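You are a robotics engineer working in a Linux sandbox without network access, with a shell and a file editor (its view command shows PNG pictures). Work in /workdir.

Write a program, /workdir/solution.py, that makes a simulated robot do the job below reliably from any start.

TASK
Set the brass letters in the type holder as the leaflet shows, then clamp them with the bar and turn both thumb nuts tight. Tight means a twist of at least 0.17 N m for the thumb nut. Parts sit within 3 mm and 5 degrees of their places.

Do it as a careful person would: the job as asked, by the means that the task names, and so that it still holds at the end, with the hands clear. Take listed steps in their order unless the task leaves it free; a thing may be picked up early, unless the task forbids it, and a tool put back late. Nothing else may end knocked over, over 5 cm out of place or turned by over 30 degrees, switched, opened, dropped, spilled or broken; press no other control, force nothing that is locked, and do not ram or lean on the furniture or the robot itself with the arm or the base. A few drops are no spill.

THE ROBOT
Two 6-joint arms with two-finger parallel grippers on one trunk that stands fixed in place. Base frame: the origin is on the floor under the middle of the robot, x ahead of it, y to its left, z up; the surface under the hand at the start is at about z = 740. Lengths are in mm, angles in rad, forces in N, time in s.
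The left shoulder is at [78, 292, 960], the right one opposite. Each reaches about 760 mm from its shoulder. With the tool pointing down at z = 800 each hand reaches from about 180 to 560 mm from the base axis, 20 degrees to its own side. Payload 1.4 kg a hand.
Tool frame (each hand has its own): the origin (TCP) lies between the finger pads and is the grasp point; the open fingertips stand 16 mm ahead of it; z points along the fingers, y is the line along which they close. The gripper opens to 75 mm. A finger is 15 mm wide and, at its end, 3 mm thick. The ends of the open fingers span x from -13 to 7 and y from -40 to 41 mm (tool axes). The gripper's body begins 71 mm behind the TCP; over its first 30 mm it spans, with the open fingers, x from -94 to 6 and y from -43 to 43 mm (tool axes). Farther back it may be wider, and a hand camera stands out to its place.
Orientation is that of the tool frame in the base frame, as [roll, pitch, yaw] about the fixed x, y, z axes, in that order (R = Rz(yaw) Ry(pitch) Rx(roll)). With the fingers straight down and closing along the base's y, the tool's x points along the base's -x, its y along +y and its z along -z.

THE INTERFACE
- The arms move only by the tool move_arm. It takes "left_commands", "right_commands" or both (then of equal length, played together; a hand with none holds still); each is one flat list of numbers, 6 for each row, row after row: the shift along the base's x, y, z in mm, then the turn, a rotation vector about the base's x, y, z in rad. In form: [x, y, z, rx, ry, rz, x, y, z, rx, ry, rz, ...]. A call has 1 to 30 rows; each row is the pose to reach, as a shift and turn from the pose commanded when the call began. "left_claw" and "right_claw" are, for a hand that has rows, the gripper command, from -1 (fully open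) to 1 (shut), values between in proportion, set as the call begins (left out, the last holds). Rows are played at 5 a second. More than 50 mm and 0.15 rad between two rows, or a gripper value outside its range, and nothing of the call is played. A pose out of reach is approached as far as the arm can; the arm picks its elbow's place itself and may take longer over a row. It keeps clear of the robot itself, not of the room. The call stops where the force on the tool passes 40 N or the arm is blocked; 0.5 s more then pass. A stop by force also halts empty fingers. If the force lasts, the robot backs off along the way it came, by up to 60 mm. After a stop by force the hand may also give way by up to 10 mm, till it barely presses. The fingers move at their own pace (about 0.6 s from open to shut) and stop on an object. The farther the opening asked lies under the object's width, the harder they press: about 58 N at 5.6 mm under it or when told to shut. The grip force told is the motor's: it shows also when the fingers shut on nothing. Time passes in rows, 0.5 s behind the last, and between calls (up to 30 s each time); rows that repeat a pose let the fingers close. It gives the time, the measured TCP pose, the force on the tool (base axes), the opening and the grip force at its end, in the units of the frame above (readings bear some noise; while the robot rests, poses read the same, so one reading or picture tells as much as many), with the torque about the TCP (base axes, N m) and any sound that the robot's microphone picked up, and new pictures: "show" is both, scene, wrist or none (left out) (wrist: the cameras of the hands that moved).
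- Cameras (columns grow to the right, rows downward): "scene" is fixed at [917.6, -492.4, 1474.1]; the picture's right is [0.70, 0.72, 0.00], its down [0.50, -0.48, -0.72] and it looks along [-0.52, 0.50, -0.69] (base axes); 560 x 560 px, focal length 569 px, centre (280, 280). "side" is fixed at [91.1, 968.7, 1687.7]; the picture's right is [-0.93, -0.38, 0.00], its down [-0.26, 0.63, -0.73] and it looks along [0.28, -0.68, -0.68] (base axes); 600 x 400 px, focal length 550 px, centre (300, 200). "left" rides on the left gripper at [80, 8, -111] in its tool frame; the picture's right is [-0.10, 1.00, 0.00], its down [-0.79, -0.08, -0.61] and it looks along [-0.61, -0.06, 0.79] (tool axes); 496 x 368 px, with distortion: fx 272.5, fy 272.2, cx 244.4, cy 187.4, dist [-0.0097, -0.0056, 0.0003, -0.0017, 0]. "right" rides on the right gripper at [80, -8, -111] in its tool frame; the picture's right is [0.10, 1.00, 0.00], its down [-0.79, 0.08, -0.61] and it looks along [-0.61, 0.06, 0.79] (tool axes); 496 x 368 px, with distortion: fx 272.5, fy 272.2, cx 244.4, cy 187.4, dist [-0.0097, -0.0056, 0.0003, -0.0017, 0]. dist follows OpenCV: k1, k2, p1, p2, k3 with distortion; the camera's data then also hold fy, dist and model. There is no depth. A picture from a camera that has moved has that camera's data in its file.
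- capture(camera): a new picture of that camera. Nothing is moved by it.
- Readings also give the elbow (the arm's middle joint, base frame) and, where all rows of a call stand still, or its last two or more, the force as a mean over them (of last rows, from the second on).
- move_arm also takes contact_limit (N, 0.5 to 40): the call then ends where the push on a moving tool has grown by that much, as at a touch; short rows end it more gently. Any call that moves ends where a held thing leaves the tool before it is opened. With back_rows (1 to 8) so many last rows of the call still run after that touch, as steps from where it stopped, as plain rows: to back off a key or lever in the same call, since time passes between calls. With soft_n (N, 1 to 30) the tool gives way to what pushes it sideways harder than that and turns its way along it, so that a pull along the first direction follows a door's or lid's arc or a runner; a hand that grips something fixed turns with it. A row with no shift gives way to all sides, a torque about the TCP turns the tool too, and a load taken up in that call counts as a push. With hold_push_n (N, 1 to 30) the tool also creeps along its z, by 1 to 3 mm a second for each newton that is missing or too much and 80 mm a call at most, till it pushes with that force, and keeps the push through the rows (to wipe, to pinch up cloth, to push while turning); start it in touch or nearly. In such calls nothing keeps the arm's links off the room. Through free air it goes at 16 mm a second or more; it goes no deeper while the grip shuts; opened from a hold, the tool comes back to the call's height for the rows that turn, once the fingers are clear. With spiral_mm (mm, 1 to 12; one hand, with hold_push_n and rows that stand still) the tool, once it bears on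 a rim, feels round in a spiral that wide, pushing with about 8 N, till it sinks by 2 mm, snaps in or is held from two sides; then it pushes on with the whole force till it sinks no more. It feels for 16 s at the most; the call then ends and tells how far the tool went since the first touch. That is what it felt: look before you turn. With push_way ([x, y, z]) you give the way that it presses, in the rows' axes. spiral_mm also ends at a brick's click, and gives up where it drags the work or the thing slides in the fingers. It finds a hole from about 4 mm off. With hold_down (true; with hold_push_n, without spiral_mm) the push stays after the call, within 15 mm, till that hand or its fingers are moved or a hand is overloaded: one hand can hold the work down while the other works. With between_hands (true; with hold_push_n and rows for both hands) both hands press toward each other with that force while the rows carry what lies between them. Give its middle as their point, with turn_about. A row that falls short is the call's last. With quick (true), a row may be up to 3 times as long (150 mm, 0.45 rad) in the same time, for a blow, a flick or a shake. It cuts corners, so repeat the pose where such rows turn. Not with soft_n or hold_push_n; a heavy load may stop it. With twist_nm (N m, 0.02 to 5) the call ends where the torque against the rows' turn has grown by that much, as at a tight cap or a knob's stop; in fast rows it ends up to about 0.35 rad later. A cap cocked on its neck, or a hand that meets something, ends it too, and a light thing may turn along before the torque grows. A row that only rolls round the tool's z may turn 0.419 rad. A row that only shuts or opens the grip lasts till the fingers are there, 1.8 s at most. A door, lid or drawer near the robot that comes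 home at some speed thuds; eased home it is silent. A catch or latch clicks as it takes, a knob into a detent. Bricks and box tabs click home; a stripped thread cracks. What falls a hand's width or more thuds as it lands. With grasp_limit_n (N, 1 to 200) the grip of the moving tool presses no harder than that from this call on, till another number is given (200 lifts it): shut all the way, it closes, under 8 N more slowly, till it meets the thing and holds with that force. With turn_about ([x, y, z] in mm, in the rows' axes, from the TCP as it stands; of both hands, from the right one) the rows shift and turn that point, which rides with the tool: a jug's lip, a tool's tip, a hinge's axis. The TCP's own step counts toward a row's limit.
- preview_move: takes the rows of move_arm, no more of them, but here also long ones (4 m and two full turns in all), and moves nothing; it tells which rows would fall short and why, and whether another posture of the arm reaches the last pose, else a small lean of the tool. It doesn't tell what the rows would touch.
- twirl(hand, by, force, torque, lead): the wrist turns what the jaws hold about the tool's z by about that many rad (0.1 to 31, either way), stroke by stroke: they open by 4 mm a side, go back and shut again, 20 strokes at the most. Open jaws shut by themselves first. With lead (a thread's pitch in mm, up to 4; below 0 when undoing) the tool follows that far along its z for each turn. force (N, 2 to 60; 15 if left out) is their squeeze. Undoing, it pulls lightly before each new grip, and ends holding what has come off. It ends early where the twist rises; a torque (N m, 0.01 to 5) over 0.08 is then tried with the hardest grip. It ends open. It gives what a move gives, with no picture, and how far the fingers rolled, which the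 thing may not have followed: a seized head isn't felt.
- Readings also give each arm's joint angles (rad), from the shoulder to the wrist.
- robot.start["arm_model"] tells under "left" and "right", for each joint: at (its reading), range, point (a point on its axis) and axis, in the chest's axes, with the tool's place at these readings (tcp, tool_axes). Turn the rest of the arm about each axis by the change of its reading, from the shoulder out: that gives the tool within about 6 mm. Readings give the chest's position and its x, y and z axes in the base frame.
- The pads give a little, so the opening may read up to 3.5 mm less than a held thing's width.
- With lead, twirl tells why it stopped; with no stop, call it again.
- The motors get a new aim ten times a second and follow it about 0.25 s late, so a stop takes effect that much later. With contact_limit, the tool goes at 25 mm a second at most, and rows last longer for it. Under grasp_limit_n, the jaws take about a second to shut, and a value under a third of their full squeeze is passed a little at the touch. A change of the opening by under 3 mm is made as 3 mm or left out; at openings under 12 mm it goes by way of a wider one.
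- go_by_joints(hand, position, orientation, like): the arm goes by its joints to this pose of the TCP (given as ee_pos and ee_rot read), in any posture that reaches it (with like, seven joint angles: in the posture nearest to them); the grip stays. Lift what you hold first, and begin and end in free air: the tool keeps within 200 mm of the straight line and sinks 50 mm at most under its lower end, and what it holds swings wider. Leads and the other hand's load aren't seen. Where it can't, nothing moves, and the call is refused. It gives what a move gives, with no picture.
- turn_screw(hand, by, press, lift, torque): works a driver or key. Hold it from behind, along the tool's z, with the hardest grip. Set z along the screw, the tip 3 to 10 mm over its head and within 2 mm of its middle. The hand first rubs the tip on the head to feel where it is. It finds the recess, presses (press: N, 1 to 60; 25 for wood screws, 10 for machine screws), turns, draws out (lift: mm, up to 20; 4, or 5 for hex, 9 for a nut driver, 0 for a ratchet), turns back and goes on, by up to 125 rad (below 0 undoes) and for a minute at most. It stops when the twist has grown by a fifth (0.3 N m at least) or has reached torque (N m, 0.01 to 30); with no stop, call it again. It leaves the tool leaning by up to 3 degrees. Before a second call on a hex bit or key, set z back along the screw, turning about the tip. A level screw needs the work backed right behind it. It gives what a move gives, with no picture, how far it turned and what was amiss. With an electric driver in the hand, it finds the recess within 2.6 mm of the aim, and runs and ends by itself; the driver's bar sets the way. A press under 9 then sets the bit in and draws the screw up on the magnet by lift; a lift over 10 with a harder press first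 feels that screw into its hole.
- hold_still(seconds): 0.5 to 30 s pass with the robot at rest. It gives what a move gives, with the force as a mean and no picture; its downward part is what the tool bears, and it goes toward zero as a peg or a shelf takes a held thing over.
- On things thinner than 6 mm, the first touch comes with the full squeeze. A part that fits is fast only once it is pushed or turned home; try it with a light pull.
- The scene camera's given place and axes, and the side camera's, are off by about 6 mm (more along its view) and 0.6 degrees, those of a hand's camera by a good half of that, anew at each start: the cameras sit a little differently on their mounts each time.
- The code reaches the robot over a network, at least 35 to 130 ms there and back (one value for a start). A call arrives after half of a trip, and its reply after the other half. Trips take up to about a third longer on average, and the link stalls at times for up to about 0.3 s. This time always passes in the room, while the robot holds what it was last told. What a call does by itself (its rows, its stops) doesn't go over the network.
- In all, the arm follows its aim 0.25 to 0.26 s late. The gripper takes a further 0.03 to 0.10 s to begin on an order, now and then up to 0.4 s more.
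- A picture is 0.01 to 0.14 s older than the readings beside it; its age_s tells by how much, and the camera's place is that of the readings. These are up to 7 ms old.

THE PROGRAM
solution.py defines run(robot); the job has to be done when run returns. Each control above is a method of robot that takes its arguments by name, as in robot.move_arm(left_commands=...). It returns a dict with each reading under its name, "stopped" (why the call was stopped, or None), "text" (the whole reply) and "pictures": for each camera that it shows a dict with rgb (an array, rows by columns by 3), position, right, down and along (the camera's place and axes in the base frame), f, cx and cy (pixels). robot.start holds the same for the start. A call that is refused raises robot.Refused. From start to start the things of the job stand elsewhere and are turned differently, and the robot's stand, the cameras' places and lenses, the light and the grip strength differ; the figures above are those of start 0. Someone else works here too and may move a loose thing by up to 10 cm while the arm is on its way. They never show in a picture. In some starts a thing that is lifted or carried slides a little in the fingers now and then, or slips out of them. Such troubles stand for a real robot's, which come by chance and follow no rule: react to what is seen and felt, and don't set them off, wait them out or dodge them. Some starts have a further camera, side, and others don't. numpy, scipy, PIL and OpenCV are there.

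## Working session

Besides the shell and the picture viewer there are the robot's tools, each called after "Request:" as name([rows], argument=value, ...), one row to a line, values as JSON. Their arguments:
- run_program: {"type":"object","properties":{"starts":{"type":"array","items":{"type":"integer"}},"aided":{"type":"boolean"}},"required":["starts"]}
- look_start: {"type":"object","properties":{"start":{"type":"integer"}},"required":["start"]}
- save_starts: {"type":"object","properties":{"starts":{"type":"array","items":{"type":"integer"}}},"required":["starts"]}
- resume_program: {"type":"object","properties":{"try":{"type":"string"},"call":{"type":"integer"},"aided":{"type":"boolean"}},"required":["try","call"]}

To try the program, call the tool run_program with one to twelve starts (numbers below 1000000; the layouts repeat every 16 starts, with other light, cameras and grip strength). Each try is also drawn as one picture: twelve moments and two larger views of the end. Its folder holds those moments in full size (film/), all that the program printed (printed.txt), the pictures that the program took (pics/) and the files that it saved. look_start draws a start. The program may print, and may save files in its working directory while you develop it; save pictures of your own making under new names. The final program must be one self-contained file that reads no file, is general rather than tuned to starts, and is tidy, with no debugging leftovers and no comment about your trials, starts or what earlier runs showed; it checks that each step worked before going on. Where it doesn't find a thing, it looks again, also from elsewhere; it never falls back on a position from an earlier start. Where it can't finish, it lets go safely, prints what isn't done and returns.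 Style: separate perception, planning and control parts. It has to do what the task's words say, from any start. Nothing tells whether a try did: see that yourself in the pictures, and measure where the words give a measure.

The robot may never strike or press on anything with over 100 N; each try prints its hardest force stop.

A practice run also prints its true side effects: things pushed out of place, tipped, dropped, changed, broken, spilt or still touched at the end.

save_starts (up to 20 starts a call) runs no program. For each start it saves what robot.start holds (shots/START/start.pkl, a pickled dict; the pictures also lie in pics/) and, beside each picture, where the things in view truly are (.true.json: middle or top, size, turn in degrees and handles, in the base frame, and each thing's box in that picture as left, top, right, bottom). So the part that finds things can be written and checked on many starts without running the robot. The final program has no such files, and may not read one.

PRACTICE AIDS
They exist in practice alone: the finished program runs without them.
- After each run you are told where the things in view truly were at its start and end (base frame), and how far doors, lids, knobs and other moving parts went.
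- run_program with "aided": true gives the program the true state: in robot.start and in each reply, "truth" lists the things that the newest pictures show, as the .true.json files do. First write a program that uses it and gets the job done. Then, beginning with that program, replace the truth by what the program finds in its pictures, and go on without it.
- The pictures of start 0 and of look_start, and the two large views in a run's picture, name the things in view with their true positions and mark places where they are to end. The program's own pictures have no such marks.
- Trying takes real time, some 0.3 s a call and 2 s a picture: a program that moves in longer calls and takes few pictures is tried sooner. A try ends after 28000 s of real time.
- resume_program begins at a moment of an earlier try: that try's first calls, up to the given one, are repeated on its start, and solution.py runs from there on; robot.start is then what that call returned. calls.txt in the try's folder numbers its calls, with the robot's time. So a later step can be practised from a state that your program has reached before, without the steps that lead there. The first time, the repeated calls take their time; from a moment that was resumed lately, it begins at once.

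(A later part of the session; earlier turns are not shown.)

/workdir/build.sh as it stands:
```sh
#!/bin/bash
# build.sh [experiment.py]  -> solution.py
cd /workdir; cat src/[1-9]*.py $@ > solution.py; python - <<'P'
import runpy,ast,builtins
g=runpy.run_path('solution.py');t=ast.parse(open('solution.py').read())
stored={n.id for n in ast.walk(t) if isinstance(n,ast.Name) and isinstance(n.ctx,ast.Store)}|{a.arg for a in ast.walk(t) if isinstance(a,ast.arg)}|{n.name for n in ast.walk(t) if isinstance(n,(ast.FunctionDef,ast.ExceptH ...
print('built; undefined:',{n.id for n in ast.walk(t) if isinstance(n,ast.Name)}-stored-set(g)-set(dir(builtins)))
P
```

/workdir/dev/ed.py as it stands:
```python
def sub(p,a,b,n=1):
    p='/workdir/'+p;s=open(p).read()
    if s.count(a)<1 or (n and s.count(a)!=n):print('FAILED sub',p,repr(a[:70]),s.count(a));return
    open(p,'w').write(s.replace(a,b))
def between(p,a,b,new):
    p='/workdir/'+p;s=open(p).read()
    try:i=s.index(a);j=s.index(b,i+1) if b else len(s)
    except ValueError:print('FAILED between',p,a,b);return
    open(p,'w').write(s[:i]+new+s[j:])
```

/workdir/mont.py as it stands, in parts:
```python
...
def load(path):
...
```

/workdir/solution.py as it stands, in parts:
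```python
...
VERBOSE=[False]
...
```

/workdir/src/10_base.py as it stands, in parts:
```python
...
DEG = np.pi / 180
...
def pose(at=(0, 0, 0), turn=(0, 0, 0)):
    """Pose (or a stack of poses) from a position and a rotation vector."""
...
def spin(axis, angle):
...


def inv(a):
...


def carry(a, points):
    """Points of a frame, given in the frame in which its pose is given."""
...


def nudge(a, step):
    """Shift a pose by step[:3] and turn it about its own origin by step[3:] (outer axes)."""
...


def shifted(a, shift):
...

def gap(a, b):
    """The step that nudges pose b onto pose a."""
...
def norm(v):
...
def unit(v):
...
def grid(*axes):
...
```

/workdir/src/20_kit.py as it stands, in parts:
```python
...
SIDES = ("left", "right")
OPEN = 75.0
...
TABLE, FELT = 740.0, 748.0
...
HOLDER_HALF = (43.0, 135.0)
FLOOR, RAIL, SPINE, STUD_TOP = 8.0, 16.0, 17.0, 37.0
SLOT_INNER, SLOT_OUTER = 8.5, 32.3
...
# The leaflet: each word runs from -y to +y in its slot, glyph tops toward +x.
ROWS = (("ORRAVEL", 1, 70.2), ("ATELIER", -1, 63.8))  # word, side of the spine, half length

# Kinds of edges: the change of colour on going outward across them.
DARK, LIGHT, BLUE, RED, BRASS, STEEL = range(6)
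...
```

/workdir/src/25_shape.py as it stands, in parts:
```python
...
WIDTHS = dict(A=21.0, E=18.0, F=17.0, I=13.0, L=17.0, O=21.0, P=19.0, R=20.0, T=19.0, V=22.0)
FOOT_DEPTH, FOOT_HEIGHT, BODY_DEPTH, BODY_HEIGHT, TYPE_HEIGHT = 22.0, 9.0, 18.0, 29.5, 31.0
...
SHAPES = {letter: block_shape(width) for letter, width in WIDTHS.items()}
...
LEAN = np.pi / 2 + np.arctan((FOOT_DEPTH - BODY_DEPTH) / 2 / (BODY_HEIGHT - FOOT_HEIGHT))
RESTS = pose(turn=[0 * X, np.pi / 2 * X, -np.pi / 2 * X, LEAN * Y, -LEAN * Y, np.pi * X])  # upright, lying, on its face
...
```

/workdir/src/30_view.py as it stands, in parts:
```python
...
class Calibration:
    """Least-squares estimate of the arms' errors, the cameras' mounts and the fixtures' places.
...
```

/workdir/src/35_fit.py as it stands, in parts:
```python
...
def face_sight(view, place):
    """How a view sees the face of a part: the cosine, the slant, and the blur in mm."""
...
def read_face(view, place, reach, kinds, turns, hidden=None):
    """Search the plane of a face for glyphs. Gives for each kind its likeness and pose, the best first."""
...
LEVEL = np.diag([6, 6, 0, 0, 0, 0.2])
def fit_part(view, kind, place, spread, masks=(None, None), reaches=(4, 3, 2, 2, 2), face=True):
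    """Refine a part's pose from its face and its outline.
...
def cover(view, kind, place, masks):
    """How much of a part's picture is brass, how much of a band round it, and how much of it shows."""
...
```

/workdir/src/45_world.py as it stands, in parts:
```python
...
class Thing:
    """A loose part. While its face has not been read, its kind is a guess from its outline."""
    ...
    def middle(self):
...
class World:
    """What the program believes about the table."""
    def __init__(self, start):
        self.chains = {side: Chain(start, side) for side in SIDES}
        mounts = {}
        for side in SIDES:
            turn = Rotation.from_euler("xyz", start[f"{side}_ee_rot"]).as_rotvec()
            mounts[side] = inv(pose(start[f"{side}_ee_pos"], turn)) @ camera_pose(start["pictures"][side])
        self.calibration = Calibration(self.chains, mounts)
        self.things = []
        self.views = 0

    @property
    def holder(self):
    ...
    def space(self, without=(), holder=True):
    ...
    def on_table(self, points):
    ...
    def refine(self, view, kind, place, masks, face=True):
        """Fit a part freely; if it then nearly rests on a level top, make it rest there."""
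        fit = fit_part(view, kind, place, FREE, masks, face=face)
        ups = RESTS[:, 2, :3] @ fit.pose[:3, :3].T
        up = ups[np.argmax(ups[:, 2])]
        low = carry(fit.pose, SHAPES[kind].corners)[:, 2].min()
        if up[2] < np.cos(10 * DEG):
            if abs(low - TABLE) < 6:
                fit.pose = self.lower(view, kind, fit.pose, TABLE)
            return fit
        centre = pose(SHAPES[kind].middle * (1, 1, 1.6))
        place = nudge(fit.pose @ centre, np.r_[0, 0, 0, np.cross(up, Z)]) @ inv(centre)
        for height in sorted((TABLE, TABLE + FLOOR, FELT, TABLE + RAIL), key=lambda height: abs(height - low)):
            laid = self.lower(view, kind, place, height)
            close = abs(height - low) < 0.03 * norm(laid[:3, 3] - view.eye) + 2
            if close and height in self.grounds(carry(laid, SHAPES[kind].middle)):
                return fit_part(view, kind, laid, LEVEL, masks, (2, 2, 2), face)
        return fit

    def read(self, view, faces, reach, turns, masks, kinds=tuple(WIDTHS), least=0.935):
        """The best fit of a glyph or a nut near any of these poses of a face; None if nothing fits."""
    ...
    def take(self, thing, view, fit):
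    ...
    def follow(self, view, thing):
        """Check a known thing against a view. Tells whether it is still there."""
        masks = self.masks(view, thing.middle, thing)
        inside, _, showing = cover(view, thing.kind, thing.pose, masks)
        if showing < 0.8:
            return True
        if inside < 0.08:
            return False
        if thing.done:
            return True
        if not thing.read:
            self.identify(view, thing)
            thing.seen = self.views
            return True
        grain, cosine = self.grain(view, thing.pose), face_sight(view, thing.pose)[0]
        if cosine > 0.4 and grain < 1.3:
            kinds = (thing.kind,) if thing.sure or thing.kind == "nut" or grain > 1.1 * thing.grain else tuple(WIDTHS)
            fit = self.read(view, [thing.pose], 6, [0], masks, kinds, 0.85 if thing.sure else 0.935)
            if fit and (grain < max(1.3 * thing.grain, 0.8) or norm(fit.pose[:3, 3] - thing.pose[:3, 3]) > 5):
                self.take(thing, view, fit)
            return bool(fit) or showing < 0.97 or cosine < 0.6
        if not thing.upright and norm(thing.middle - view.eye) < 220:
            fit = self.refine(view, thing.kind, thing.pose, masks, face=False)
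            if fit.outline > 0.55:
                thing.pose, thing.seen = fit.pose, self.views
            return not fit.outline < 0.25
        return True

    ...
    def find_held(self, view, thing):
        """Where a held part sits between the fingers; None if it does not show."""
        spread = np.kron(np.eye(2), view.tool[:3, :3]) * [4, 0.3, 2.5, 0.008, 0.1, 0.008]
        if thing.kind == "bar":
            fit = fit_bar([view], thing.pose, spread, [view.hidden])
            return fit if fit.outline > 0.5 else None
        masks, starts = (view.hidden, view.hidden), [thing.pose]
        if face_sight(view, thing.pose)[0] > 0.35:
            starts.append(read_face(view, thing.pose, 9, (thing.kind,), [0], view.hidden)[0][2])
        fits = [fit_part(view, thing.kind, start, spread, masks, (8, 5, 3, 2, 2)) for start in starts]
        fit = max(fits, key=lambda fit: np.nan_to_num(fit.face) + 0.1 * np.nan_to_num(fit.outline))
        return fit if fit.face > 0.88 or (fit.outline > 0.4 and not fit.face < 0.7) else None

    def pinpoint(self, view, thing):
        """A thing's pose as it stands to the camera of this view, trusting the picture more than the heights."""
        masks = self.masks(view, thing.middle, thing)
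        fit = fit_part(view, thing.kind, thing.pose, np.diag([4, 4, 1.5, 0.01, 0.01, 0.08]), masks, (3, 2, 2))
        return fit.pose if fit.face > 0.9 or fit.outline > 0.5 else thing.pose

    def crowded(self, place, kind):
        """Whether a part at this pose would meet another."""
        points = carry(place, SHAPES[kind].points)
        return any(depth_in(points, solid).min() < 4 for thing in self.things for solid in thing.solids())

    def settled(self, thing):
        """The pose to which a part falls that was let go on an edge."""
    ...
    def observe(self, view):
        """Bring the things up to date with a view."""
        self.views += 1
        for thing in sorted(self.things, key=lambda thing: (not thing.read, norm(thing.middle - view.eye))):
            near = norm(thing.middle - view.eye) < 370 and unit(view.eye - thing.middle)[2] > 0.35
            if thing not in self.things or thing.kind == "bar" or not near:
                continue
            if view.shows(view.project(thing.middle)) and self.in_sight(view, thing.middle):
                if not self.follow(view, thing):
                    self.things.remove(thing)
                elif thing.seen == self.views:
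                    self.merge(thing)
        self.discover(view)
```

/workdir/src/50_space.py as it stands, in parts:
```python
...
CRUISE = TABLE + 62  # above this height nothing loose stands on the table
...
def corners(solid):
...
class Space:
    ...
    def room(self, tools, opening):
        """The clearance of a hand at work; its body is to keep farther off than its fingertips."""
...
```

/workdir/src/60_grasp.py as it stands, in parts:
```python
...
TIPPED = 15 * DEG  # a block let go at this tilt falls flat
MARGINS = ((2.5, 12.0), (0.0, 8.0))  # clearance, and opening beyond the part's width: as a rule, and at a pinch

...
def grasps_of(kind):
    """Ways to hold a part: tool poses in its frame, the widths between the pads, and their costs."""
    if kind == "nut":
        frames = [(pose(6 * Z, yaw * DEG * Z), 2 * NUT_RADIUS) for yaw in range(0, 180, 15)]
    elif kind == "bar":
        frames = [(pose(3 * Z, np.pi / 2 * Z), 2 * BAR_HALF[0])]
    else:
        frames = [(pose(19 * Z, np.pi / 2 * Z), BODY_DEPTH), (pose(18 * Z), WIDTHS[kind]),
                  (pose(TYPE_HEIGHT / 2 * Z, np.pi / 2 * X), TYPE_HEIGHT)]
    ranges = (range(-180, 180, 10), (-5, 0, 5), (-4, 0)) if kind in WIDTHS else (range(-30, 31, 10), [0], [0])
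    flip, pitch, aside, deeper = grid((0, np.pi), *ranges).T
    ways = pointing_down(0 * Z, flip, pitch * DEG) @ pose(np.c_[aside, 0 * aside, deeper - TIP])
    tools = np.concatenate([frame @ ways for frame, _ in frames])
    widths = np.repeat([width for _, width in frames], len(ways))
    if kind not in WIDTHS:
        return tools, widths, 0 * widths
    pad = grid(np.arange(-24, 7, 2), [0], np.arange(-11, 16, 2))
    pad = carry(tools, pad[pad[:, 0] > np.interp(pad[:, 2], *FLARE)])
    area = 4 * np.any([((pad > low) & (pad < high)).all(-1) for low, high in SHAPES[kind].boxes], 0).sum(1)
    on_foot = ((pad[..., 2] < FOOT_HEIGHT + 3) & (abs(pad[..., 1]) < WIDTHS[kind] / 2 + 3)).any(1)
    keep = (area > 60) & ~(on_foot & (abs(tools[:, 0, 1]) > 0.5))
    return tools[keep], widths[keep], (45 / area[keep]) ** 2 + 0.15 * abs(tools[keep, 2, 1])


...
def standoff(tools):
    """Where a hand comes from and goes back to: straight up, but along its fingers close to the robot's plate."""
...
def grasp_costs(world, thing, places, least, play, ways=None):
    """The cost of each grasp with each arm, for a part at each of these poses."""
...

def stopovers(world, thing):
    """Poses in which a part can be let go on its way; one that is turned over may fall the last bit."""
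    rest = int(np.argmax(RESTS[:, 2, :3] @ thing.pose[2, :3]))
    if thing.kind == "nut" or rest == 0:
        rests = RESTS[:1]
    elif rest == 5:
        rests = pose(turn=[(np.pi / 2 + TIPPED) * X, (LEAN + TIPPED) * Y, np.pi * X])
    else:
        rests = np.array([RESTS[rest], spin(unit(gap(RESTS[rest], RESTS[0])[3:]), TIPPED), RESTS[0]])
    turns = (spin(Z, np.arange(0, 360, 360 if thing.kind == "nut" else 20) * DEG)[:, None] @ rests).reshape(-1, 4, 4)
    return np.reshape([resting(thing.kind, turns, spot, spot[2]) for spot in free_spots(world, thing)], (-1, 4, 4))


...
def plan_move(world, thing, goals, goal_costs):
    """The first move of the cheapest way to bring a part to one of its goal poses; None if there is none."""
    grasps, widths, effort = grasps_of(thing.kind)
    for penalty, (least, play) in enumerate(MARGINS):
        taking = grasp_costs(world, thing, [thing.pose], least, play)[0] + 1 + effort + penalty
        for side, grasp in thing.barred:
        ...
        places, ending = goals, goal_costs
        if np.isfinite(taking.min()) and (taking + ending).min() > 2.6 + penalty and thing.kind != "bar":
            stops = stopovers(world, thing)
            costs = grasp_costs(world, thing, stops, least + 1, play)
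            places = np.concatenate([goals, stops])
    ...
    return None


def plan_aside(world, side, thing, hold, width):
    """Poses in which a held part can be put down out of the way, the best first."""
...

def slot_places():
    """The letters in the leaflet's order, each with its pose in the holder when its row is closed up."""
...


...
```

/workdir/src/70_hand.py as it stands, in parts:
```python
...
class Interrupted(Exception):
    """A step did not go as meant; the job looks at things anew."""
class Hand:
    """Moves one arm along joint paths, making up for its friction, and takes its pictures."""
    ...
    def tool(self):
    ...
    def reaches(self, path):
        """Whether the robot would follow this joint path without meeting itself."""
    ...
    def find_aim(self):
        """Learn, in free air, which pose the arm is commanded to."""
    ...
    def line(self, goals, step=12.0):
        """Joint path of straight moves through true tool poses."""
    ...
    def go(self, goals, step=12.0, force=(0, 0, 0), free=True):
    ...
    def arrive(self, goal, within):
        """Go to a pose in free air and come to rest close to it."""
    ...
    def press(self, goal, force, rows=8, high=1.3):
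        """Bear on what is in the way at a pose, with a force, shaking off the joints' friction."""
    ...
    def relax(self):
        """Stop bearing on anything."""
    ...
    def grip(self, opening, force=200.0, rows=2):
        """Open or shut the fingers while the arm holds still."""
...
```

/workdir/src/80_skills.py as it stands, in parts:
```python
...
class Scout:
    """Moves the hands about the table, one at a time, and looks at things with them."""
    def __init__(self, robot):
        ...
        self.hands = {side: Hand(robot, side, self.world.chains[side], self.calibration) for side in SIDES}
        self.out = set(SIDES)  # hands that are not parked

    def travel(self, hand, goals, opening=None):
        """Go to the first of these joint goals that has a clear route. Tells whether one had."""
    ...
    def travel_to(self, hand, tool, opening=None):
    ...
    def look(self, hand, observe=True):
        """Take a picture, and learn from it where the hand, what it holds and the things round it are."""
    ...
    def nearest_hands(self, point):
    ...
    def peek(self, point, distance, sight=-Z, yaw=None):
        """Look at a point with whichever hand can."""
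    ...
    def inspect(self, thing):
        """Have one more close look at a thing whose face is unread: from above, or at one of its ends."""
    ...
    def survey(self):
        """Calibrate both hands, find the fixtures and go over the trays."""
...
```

View /tmp/a.png

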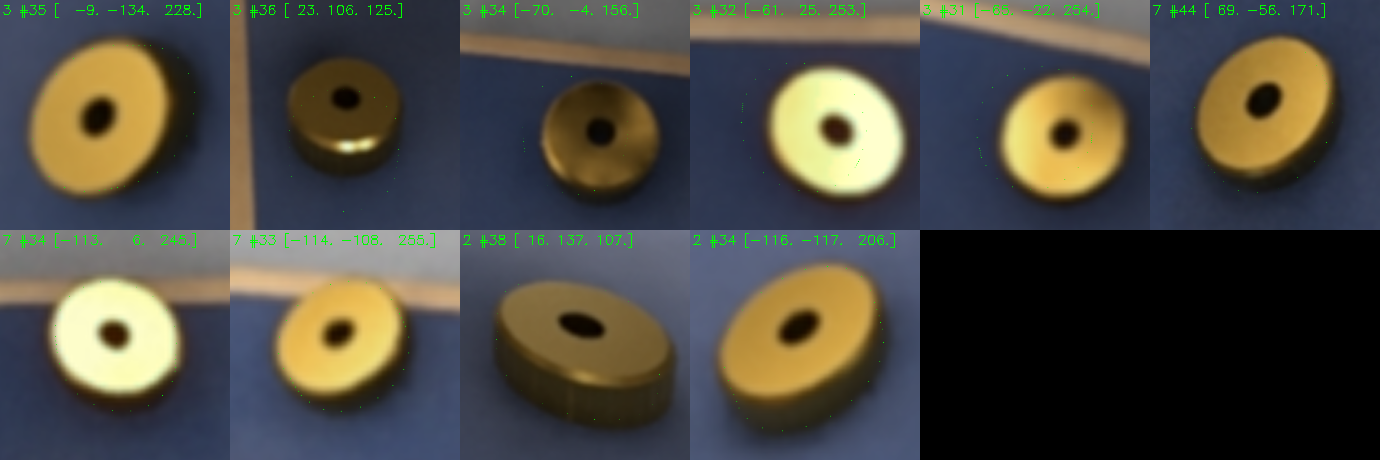

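```bash
cd /workdir && cat > /tmp/e.py <<'EOF'
import sys;sys.path.insert(0,'/workdir/dev')
from ed import *
W='src/45_world.py'
sub(W,'''        if up[2] < np.cos(10 * DEG):
''','''        vague = 1 + 2 * (kind == "nut")  # a disc tells little of its distance and its tilt
        if up[2] < np.cos((7 + 3 * vague) * DEG):
''')
sub(W,'''            close = abs(height - low) < 0.03 * norm(laid[:3, 3] - view.eye) + 2''','''            close = abs(height - low) < 0.03 * vague * norm(laid[:3, 3] - view.eye) + 2''')
sub(W,'''        self.things = []
        self.views = 0
''','''        self.things = []
        self.views = 0
        self.lost = None  # where a part last went missing
''')
sub(W,'''                    self.things.remove(thing)
                elif''','''                    self.things.remove(thing)
                    self.lost = thing.middle if thing.read else self.lost
                elif''')
sub(W,'''np.diag([4, 4, 1.5, 0.01, 0.01, 0.08]), masks, (3, 2, 2))''','''np.diag([4, 4, 1.5, 0.01, 0.01, 0.08]), masks, (3, 2, 2), thing.read)''')
sub(W,'''        masks, starts = (view.hidden, view.hidden), [thing.pose]
''','''        if not thing.read:
            return None
        masks, starts = (view.hidden, view.hidden), [thing.pose]
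''')
sub(W,'''    def crowded(self''','''    def on_holder(self, thing):
        """Whether a part reaches over the holder, or stands hard by its slots."""
        points = abs(carry(inv(self.holder) @ thing.pose, SHAPES[thing.kind].points))
        return bool((points[:, :2] < np.add(HOLDER_HALF, (4, 0))).all(1).any())

    def stands(self, view, kind, place):
        """Whether a view shows this letter within the tolerance of this pose; None if it cannot tell."""
        if cover(view, kind, place, (view.hidden, view.hidden))[2] < 0.95 or face_sight(view, place)[0] < 0.6:
            return None
        _, likeness, found = read_face(view, place, 6, (kind,), [0], view.hidden)[0]
        fit = fit_part(view, kind, found, LEVEL, (view.hidden, 1 + view.hidden), (2, 2, 2))
        error = gap(fit.pose, place)
        return fit.face > 0.85 and norm(error[:3]) < 2.8 and norm(error[3:]) < 5 * DEG

    def crowded(self''')
G='src/60_grasp.py'
between(G,'    if kind == "nut":\n        frames','    elif kind == "bar":','''    if kind in ("nut", "lump"):
        frames = [(pose(5 * Z, yaw * DEG * Z), 2 * SHAPES[kind].corners[0, 0]) for yaw in range(0, 180, 15)]
''')
sub(G,'''if kind in WIDTHS else (range(-30, 31, 10), [0], [0])''','''if kind in WIDTHS else (range(-90, 91, 10), [0], (-1, 1, 3))''')
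sub(G,'''        return tools, widths, 0 * widths
''','''        return tools, widths, np.tile(0.15 * (3 - deeper), len(frames))
''')
between(G,'    if thing.kind == "nut" or rest == 0:','    elif rest == 5:','''    if thing.kind == "nut" and not thing.upright:
        rests = pose(turn=[0 * X, 2 * TIPPED * X, -2 * TIPPED * X, np.pi * X])
    elif rest == 0:
        rests = RESTS[:1]
''')
sub(G,'''np.arange(0, 360, 360 if thing.kind == "nut" else 20)''','''np.arange(0, 360, 20 if thing.kind in WIDTHS else 30)''')
between(G,'def slot_places():','XXXX','') if False else None
s=open(G).read();s=s[:s.index('def slot_places():')]
s+='''def plan_away(world, thing):
    """The next move toward standing a part upright on a free spot, where it is easy to see and to take."""
    if thing.kind in WIDTHS:
        goals = stopovers(world, thing, RESTS[:1])
    else:
        goals = stopovers(world, thing)
    return plan_move(world, thing, goals, grasp_costs(world, thing, goals, 2.0, 9.0))


def plan_search(world, centre):
    """Points from above which the whole table is seen, the nearest to a centre first."""
    spots = carry(world.holder, grid(np.arange(-170, 200, 120), np.arange(-480, 481, 160), [20]))
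    spots = spots[world.on_table(spots) & (spots[:, 0] > 200)]
    return [centre * (1, 1, 0) + (TABLE + 20) * Z, *spots[np.argsort(norm(spots - centre))]]


def slot_places(word, side, half):
    """The letters of a word, each with its pose in the holder when its row is closed up."""
    ends = np.cumsum([WIDTHS[letter] for letter in word]) - half
    x = side * (SLOT_INNER + SLOT_OUTER) / 2
    return [(letter, pose((x, end - WIDTHS[letter] / 2, FLOOR))) for letter, end in zip(word, ends)]


def in_slot(world, goal, x, y, z, tilt=0.0, away=0.0):
    """A block's pose near its goal: shifted, its top leaning toward the robot and away from its neighbour."""
    axes = world.holder[:3, :3]
    return nudge(goal, np.r_[axes @ (x, y, z), axes @ (-away * DEG, -tilt * DEG, 0)])


def plan_letter(world, thing, place):
    """The next move toward setting a block in its slot, held so that the fingers stay off its neighbours."""
    goals = world.holder @ place @ spin(Z, np.array([0, np.pi][:1 + (thing.kind in "OI")]))
    costs = np.maximum(grasp_costs(world, thing, goals, 1.2, 0.0),
                       grasp_costs(world, thing, in_slot(world, goals, 0, 3, RAIL - FLOOR, SLOT_TILT), 0.5, 0.0))
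    costs[..., abs(grasps_of(thing.kind)[0][:, 0, 1]) < 0.5] = np.inf
    return plan_move(world, thing, goals, costs)


'''
open(G,'w').write(s)
sub(G,'''MARGINS =''','''SLOT_TILT = 10  # degrees: a block enters its slot with one edge of its foot first
MARGINS =''')
sub(G,'''def stopovers(world, thing):
    """Poses in which a part can be let go on its way; one that is turned over may fall the last bit."""
    rest = int(np.argmax(RESTS[:, 2, :3] @ thing.pose[2, :3]))
    if thing.kind == "nut" and not thing.upright:
        rests = pose(turn=[0 * X, 2 * TIPPED * X, -2 * TIPPED * X, np.pi * X])
    elif rest == 0:
        rests = RESTS[:1]
    elif rest == 5:
        rests = pose(turn=[(np.pi / 2 + TIPPED) * X, (LEAN + TIPPED) * Y, np.pi * X])
    else:
        rests = np.array([RESTS[rest], spin(unit(gap(RESTS[rest], RESTS[0])[3:]), TIPPED), RESTS[0]])
    turns =''','''def releases(thing):
    """The tilts at which a part can be let go on its way; one that is turned over may fall the last bit."""
    rest = int(np.argmax(RESTS[:, 2, :3] @ thing.pose[2, :3]))
    if thing.kind == "nut" and not thing.upright:
        return pose(turn=[0 * X, 2 * TIPPED * X, np.pi * X])
    if rest == 0:
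        return RESTS[:1]
    if rest == 5:
        return pose(turn=[(np.pi / 2 + TIPPED) * X, (LEAN + TIPPED) * Y, np.pi * X])
    return np.array([RESTS[rest], spin(unit(gap(RESTS[rest], RESTS[0])[3:]), TIPPED), RESTS[0]])


def stopovers(world, thing, rests):
    """Poses of a part with these tilts on the free spots."""
    turns =''')
sub(G,'''            stops = stopovers(world, thing)
''','''            stops = stopovers(world, thing, releases(thing))
''')
sub(G,'''    stops = stopovers(world, thing)
    costs = grasp_costs(world, thing, stops, 0.5''','''    stops = stopovers(world, thing, releases(thing))
    costs = grasp_costs(world, thing, stops, 0.5''')
sub(G,'''    if thing.kind in WIDTHS:
        goals = stopovers(world, thing, RESTS[:1])
    else:
        goals = stopovers(world, thing)
''','''    goals = stopovers(world, thing, RESTS[:1] if thing.kind in WIDTHS else releases(thing))
''')
EOF
python /tmp/e.py
cat > src/85_work.py <<'EOF'
# ======================================================================================
# Control: handling the parts
# ======================================================================================


class Worker(Scout):
    """Takes parts up and sets them down. A held part is not among the world's things."""

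    def pick(self, move):
        hand, thing, kind = self.hands[move.side], move.thing, move.thing.kind
        planned = thing.pose
        thing.barred.append((move.side, move.grasp))
        self.travel_to(hand, standoff(planned @ move.grasp), move.width + move.play)
        view = self.look(hand, thing.read)
        change = gap(thing.pose, planned)
        if thing not in self.world.things or thing.kind != kind or norm(change[:3]) > 9 or norm(change[3:]) > 12 * DEG:
            thing.barred.pop()
            raise Interrupted(f"the {kind} is not as it was")
        place = self.world.pinpoint(view, thing)
        goal = place @ move.grasp
        if self.world.space([thing]).room(thing.pose @ move.grasp, move.width + move.play) < -1.5:
            raise Interrupted(f"something is in the way at the {kind}")
        above = nudge(goal, 0.55 * gap(standoff(goal), goal))
        if not hand.reaches(hand.line([above, goal])):
            raise Interrupted(f"the {move.side} arm cannot get at the {kind}")
        hand.arrive(above, 3.0)
        hand.go(goal, 7.0)
        if norm(gap(goal, hand.tool)[:3]) > 2.5:
            hand.press(goal, 0 * Z, 6)
        offset = gap(inv(hand.tool) @ place, inv(move.grasp)) * (1, 0, 1, 0, 1, 0)
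        hand.grip(0)
        if not thing.read:
            thing.looks = 0
        if not (-3.5 < hand.opening - move.width < 1.5 if thing.read else hand.opening > 6):
            raise Interrupted(f"the {move.side} hand did not get hold of the {kind}")
        hand.held, hand.hold, hand.width = thing, nudge(inv(move.grasp), offset), hand.opening + 0.8
        self.world.things.remove(thing)
        thing.barred = []
        hand.go(standoff(hand.tool))

    def let_go(self, hand):
        thing = hand.held
        thing.pose, hand.held = hand.tool @ hand.hold, None
        thing.grain, thing.views, thing.looks = 9.0, [], 0
        self.world.things.append(thing)
        hand.relax()
        hand.grip(hand.width + 9)
        hand.go(standoff(hand.tool))

    def bring(self, hand, target):
        """Carry the held part over a pose, and see how it sits in the fingers."""
        self.travel_to(hand, standoff(target @ inv(hand.hold)))
        return self.look(hand)

    def put(self, hand, target):
        """Set the held part down on a level top."""
        thing = hand.held
        self.bring(hand, target)
        goal = target @ inv(hand.hold)
        if self.world.space().room(goal, hand.width + 9) < -1.5 or self.world.crowded(target, thing.kind):
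            raise Interrupted("the place to put it down is not free")
        hand.go(shifted(goal, 8 * Z))
        hand.go(shifted(goal, (-2.5 if thing.read else -6.0) * Z), 4.0, free=False)
        self.let_go(hand)
        thing.pose = self.world.settled(thing)
        self.look(hand)

    def seat(self, hand, goal, last):
        """Set the held block in its slot, one edge of its foot first, and slide it up to its neighbour.

        The last block of a row has no room to spare, so it goes down along its neighbour's side.
        """
        world, kind, depth = self.world, hand.held.kind, RAIL - FLOOR
        axes, outward = world.holder[:3, :3], np.sign(carry(inv(world.holder), goal[:3, 3])[0])
        at = lambda *offset: in_slot(world, goal, *offset) @ inv(hand.hold)
        inside = lambda: gap(hand.tool @ hand.hold, goal)[2] < 0.6 * depth
        y, away, along = (0.0, 3, axes @ (0, -2.5, 0)) if last else (4.5, 0, 0 * Z)
        self.bring(hand, in_slot(world, goal, 2, 5, 0, SLOT_TILT, away))
        for x in (2.5, 1.5, 3.5):
            hand.arrive(at(x, 5, depth + 8, SLOT_TILT, away), 1.5)
            self.look(hand, False)
            if last:
                hand.go(at(x, 0, depth + 6, SLOT_TILT, away), 3.0, 1.6 * along, False)
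                hand.press(at(x, 0, depth + 6, SLOT_TILT, away), along)
            hand.go(at(x, y, depth - 1.5, SLOT_TILT, away), 3.0, along, False)
            hand.go([at(-2, y, depth - 2.5, SLOT_TILT, away), at(-1.5, y, 0.5, 2, away / 2)], 2.5,
                    along + axes @ (-0.5, 0, -0.5), False)
            for push in (0.5, 1.5):
                if not inside():
                    hand.press(at(-1, y, 0.5, 2, away / 2), along + axes @ (-push, 0, -1), 12, 1.55)
            if inside():
                break
            hand.relax()
            hand.go(shifted(hand.tool, 8 * Z), 4.0, free=False)
        else:
            raise Interrupted(f"the {kind} does not go into its slot")
        hand.go(at(0, -1, 1), 3.0, axes @ (0, -3, 0), False)
        hand.press(at(0, 0, 0), axes @ (1.5 * outward, -3, -2))
        self.let_go(hand)

    def recover(self):
        """After a mishap: get clear of things, put down what is still held, and see where it went."""
        for hand in [self.hands[side] for side in self.out]:
            if hand.held:
                hand.grip(0, rows=4)
                if hand.opening < max(hand.width - 9, 6):
                    self.world.lost, hand.held = carry(hand.tool, hand.hold[:3, 3]), None
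            if not hand.held:
                hand.grip(min(max(hand.opening, hand.width) + 9, OPEN))
            if hand.tool[2, 3] < CRUISE:
                hand.go(standoff(hand.tool))
            hand.find_aim()
            self.look(hand)
            if hand.held:
                targets = plan_aside(self.world, hand.side, hand.held, hand.hold, hand.width)
                self.put(hand, targets[self.mishaps % len(targets)])


EOF
cat > src/90_job.py <<'EOF'
# ======================================================================================
# The job
# ======================================================================================


class Job(Worker):
    """Decides from the state of the table what to do next, till all is done."""

    PARTS = 19  # sixteen blocks, the bar and two nuts
    PATIENCE = 60  # steps that may pass without progress

    def __init__(self, robot):
        super().__init__(robot)
        self.places = [slot_places(*row) for row in ROWS]
        self.rows = [[] for _ in ROWS]  # the blocks that stand in their places
        self.proofed = False
        self.spots, self.searched = [], 0

    def loose(self, kind):
        return [thing for thing in self.world.things if thing.kind == kind and thing.read and not thing.done]

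    def make(self, move):
        self.pick(move)
        self.put(self.hands[move.side], move.target)

    def clear(self, thing):
        """Take one step toward having a part read and standing free."""
        if not thing.read and thing.looks < 3:
            return self.inspect(thing)
        move = plan_away(self.world, thing)
        if move:
            return self.make(move)
        self.make_room(thing)

    def make_room(self, thing):
        """Move away a neighbour that keeps the fingers from a part."""
        thing.barred = []
        others = [other for other in self.world.things if other is not thing and not other.done
                  and other.kind not in ("bar", *SPARES) and norm(other.middle - thing.middle) < 70]
        for other in sorted(others, key=lambda other: norm(other.middle - thing.middle)):
            if not other.read and other.looks < 3:
                return self.inspect(other)
            move = plan_away(self.world, other)
            if move:
                return self.make(move)
        self.inspect(thing)

    def search(self):
        """Look at the next stretch of the table, beginning where a part last went missing."""
        if self.world.lost is not None or not self.spots:
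            centre = self.world.holder[:3, 3] if self.world.lost is None else self.world.lost
            self.spots, self.searched, self.world.lost = plan_search(self.world, centre), 0, None
        self.searched += 1
        self.peek(self.spots.pop(0), 280)

    def seek(self):
        """Take one step toward finding a part that is needed and not known."""
        things = sorted(self.world.things, key=lambda thing: thing.looks)
        unread = [thing for thing in things if not thing.read]
        unsure = [thing for thing in things if thing.kind in WIDTHS and not thing.sure and thing.looks < 2]
        if unread and unread[0].looks < 3:
            self.inspect(unread[0])
        elif len(things) < self.PARTS and (self.world.lost is not None or self.searched < 6):
            self.search()
        elif unread:
            self.clear(unread[self.mishaps % len(unread)])
        elif unsure:
            self.inspect(unsure[0])
        else:
            self.search()

    def set_letter(self, row, places):
        letter, place = places[len(row)]
        blocks = self.loose(letter)
        strays = [thing for thing in self.world.things if not thing.done and self.world.on_holder(thing)]
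        moves = [plan_letter(self.world, block, place) for block in blocks if not strays or strays == [block]]
        move = min(filter(None, moves), key=lambda move: move.cost, default=None)
        if move and move.last:
            self.pick(move)
            self.seat(self.hands[move.side], move.target, len(row) == len(places) - 1)
            if self.confirm(self.hands[move.side], letter, move.target):
                move.thing.pose, move.thing.done, move.thing.looks = move.target, True, 0
                row.append(move.thing)
            else:
                self.proofread()
        elif move:
            self.make(move)
        elif strays:
            self.clear(strays[self.mishaps % len(strays)])
        elif blocks:
            self.make_room(blocks[0])
        else:
            self.seek()

    def confirm(self, hand, letter, place):
        """Whether a letter stands at its place, as seen from where the hand is or else from above."""
        if self.world.stands(self.look(hand, False), letter, place):
            return True
        view = self.peek(carry(place, TYPE_HEIGHT * Z), 170)
        return bool(view and self.world.stands(view, letter, place))

    def proofread(self):
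        """Read both rows anew. From a letter that is not as it should be, the rest of its row counts as loose."""
        view = self.peek(carry(self.world.holder, TYPE_HEIGHT * Z), 200)
        for row in self.rows:
            for count, block in enumerate(row):
                if not (view and self.world.stands(view, block.kind, block.pose)
                        or self.confirm(self.nearest_hands(block.middle)[0], block.kind, block.pose)):
                    for other in row[count:]:
                        other.done = False
                    del row[count:]
                    break

    def advance(self):
        """Do the next thing that needs doing. Tells whether all is done."""
        if any(block not in self.world.things for row in self.rows for block in row):
            self.proofread()
            self.world.things += [block for row in self.rows for block in row if block not in self.world.things]
        for row, places in zip(self.rows, self.places):
            if len(row) < len(places):
                self.proofed = False
                self.set_letter(row, places)
                return False
        if not self.proofed:
            self.proofread()
            self.proofed = True
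            return False
        return True

    def progress(self):
        return sum(thing.done for thing in self.world.things)

    def run(self):
        self.survey()
        self.work()

    def work(self):
        best, idle, upset = 0, 0, False
        while idle < self.PATIENCE:
            try:
                if upset:
                    self.recover()
                upset = False
                if self.advance():
                    return True
            except (Interrupted, self.robot.Refused) as trouble:
                print(f"Trying again: {trouble}.")
                upset, self.mishaps = True, self.mishaps + 1
            idle = 0 if self.progress() > best else idle + 1
            best = max(best, self.progress())
        return False
EOF
python - <<'EOF'
import sys;sys.path.insert(0,'/workdir/dev')
from ed import *
sub('src/80_skills.py','''        self.out = set(SIDES)  # hands that are not parked
''','''        self.out = set(SIDES)  # hands that are not parked
        self.mishaps = 0
''')
sub('src/20_kit.py','''half length
''','''half length
SPARES = "FP"
''')
EOF
cat > dev/rec.py <<'EOF'


# ---- dev only
import pickle,time,traceback
np.set_printoptions(precision=1,suppress=True,linewidth=190)
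REC=[];TAG=[''];W=[];STATES={};VERBOSE=[False]
class Proxy:
    def __init__(s,robot,n=0):s.r=robot;s.start=robot.start;s.Refused=robot.Refused;s.n=n;s.clock=robot.start.get('clock',0)
    def __getattr__(s,name):
        def call(**k):
            s.n+=1
            try:r=getattr(s.r,name)(**k)
            except s.Refused as e:print('     REFUSED',name,e);raise
            s.clock=r.get('clock',s.clock)
            if name=='preview_move' and 'every row is in reach' not in r['text']:print('     preview:',r['text'][:60],'...',r['text'][r['text'].find('('):][:90])
            if r.get('stopped'):print('     STOPPED',r['stopped'])
            return r
        return call
_pic=Hand.picture
def _picture(self):
    p=_pic(self);REC.append(dict(side=self.side,pic={k:v for k,v in p.items() if k!='rgb'},png=cv2.imencode('.png',p['rgb'])[1],q=self.q.copy(),lash=self.lash.copy(),opening=self.opening,tag=TAG[0],t=self.reply['clock'],
      held=self.held and (self.held.kind,self.hold.copy()),things=[(t.kind,t.pose.copy(),t.read,t.done,t.grain) for t in W[0].world.things] if W else []));return p
Hand.picture=_picture
_loc=Calibration.locate
def _locate(self,view,*a,**k):
    n=_loc(self,view,*a,**k);REC[-1].update(camera=view.camera,tool=view.tool,n=n,x=self.x.copy());return n
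Calibration.locate=_locate
_init=Scout.__init__
def _i(self,robot):
    _init(self,robot);W[:]=[self]
Scout.__init__=_i
def clock():return W[0].robot.clock
GOAL=[None]
def where(hand):
    A=W[0].world.holder[:3,:3];g=gap(hand.tool@hand.hold,GOAL[0]);return '%s %s F%s'%(g[:3]@A,g[3:]@A/DEG,np.array(hand.reply[hand.side+'_force']))
def _trace(cls,name):
    f=getattr(cls,name)
    def g(self,*a,**k):
        r=f(self,*a,**k)
        if GOAL[0] is not None and self.held:print('       %-7s'%name,where(self))
        return r
    setattr(cls,name,g)
_trace(Hand,'go');_trace(Hand,'press')
_look=Scout.look
def _l(self,hand,*a,**k):
    h0=hand.hold;t0=hand.tool;v=_look(self,hand,*a,**k)
    if VERBOSE[0]:
        s='     look #%d %s t%.0f n%d jump %s'%(len(REC)-1,hand.side[0],clock(),v.support,gap(hand.tool,t0)[:3])
        if hand.held:s+=' held '+('%s f%.2f o%.2f'%(gap(hand.hold,h0)*[1,1,1,57,57,57],v.held.face,v.held.outline) if v.held else 'UNSEEN')
        print(s)
    return v
Scout.look=_l
def name(t):return '%s%s(%d,%d,%d%s)'%(t.kind,'!' if t.sure else '' if t.read else '?',*t.middle.round(),'' if t.upright else ' t%.0f'%(np.arccos(np.clip(t.pose[2,2],-1,1))/DEG))
def things():return ' '.join(name(t) for t in W[0].world.things if not t.done)
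def _log(cls,fn,text,goal=None):
    f=getattr(cls,fn)
    def g(self,*a,**k):
        print('  %s %s  [t%.0f c%d]'%(fn,text(self,*a,**k),clock(),self.robot.n))
        if goal:GOAL[0]=goal(self,*a,**k)
        try:return f(self,*a,**k)
        finally:
            if goal:GOAL[0]=None
    setattr(cls,fn,g)
_log(Worker,'pick',lambda s,m:'%s %s w%.0f cost %.1f %s'%(name(m.thing),m.side,m.width,m.cost,'last' if m.last else ''))
_log(Worker,'put',lambda s,h,t:'%s tilt %.0f'%(t[:3,3],np.arccos(np.clip(t[2,2],-1,1))/DEG))
_log(Worker,'seat',lambda s,h,g,l:h.held.kind,lambda s,h,g,l:g)
_log(Scout,'inspect',lambda s,t:name(t))
for fn in ('recover','proofread','search'):_log(Job,fn,lambda s:things() if fn=='search' else '')
_log(Job,'make_room',lambda s,t:name(t))
_st=World.stands
def _stands(self,view,kind,place):
    r=_st(self,view,kind,place);_,l,f=read_face(view,place,6,(kind,),[0],view.hidden)[0];fit=fit_part(view,kind,f,LEVEL,(view.hidden,1+view.hidden),(2,2,2))
    g=gap(fit.pose,place);print('     stands',kind,r,'%.2f'%fit.face,(g[:3]@self.holder[:3,:3])[:2],'%.1f'%(g[5]/DEG));return r
World.stands=_stands
def pack(w):
    T=list(w.world.things);tp=lambda t:{k:v for k,v in t.__dict__.items() if k!='views'}
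    return pickle.dumps(dict(cal={k:v for k,v in w.calibration.__dict__.items() if k!='chains'},things=[tp(t) for t in T],
      job={k:v for k,v in w.__dict__.items() if k not in('robot','world','calibration','hands','rows')},rows=[[T.index(b) for b in r if b in T] for r in w.rows],
      hands={s:{k:v for k,v in h.__dict__.items() if k not in('robot','chain','calibration','reply','held')} for s,h in w.hands.items()}))
def restore(robot,path,call):
    D=pickle.load(open('/workdir/runs/'+path+'/rec.pkl','rb'));S=pickle.loads(D['states'][call])
    p=Proxy(robot,call);p.start=D['start'];w=Job(p);w.calibration.__dict__.update(S['cal'])
    w.world.things=[Thing(**t) for t in S['things']];w.__dict__.update({k:v for k,v in S['job'].items() if k!='places'});w.rows=[[w.world.things[i] for i in r] for r in S['rows']]
    for s,h in w.hands.items():h.__dict__.update(S['hands'][s])
    return w
_adv=Job.advance
def _advance(self):
    STATES[self.robot.n]=pack(self);TAG[0]='work';VERBOSE[0]=True
    if len(STATES)==1:print('survey done t%.0f'%clock(),self.calibration.x[60:]);print(things())
    return _adv(self)
Job.advance=_advance
def dump(w):
    cal={k:v for k,v in w.calibration.__dict__.items() if k!='chains'};STATES[w.robot.n]=pack(w)
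    pickle.dump(dict(start=dict(w.robot.start),rec=REC,cal=cal,states=STATES),open('rec.pkl','wb'))
    print('END t%.0f call %d mishaps %d rows'%(clock(),w.robot.n,w.mishaps),[''.join(b.kind for b in r) for r in w.rows],things())
EOF
cat > e4.py <<'EOF'
def run(robot):
    w=Job(Proxy(robot))
    try:w.run()
    except Exception:traceback.print_exc()
    finally:dump(w)
EOF
./build.sh dev/rec.py e4.py; cat p1.py
```

```text
built; undefined: set()
exec(open('dev/lib.py').read())
def trueworld(i):
    st=pickle.load(open(f'shots/{i}/start.pkl','rb'));w=World(st);T=truth(i);H=[t for t in T if 'holder' in t['name']][0]['centre']
    c=w.calibration;c.add_fixture(0,[H[0],H[1],0]);c.add_fixture(1,[H[0]-30,H[1]+290,0]);c.add_fixture(2,[H[0]-30,H[1]-290,0])
    for t in T:
        if 'letter' in t['name']:
            k=t['name'].split()[1].upper();rest={0:0,90:1,96:3}.get(t['tilt'],0)
            turn=spin(Z,(t['yaw']+90)*DEG)@RESTS[rest]
            w.things.append(Thing(k,resting(k,turn,t['centre'],w.grounds(np.array(t['centre']))[0]),True))
    w.things.append(Thing('bar',c.fixture(2)@pose((0,-75,16),np.pi/2*Z),True))
    return w
if __name__=='__main__':
  for i in map(int,sys.argv[1:]):
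    w=trueworld(i);out=[];t0=time.time();n=0
    for letter,place in slot_places():
        s=letter+':'
        for k in range(5):
            P=[plan_letter(w,t,place) for t in w.things if t.kind==letter and not t.done];P=[p for p in P if p]
            if not P:s+='NONE';break
            m=min(P,key=lambda m:m.cost);G=m.grasp;n+=1
            tl=lambda P:np.arccos(np.clip(-(P@G)[2,2],-1,1))/DEG
            s+='%s%.0f>%.0f(%.1f)'%(m.side[0],tl(m.thing.pose),tl(m.target),m.cost) if k==0 else ' %s%.0f>%.0f'%(m.side[0],tl(m.thing.pose),tl(m.target))
            m.thing.pose=m.target
            if not m.last:
                R=m.target.copy();R[:3,3]=0;ups=RESTS[:,2,:3]@R[:3,:3].T;up=ups[np.argmax(ups[:,2])];ax=np.cross(up,Z);R=spin(unit(ax),np.arcsin(norm(ax)))@R
                m.thing.pose=resting(letter,R,m.thing.middle,w.grounds(m.thing.middle)[0])
            if m.last:m.thing.done=True;break
        out.append(s)
    print(i,w.holder[:2,3],n,'%.0fs'%(time.time()-t0),' | '.join(out),flush=True)
```

```bash
cd /workdir && sed -i 's/for letter,place in slot_places():/for letter,place in slot_places(*ROWS[0])+slot_places(*ROWS[1]):/' p1.py && export OMP_NUM_THREADS=1; python p1.py 0 1 2 3 4 5 6 7 > /tmp/o1 & python p1.py 8 9 10 11 12 13 14 15 > /tmp/o2; wait; cat /tmp/o1 /tmp/o2 | awk '{print $1,$2,$3,$4,$5,$6, gsub(/NONE/,"NONE")}'; grep -h -o "[A-Z]:[^|]*NONE" /tmp/o1 /tmp/o2
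```

```text
0 [480. -5.] 20 57s O:l40>40(1.4) 0
1 [380. -55.] 20 23s O:l20>20(1.3) 0
2 [530. -5.] 23 37s O:l0>0(2.4) 0
3 [380. -5.] 18 13s O:l20>20(1.2) 0
4 [530. -5.] 19 22s O:l36>45(3.0) 0
5 [ 480. -105.] 18 24s 0
6 [530. -5.] 20 30s O:l0>0(2.4) 0
7 [430. -5.] 19 36s O:l20>20(1.3) 0
8 [ 530. -155.] 21 31s 0
9 [ 380. -155.] 17 14s 0
10 [ 430. -105.] 21 28s 0
11 [ 430. -105.] 19 20s 0
12 [380. -55.] 19 18s O:l10>10(2.2) 0
13 [380. -55.] 19 35s O:l20>20(4.6) 0
14 [480. -5.] 21 40s O:l4>4(3.8) 0
15 [ 430. -105.] 21 55s 0
```

```bash
cd /workdir && ./build.sh dev/rec.py e4.py && python -c "import ast;ast.parse(open('solution.py').read());print('ok')"
```

```text
built; undefined: set()
ok
```

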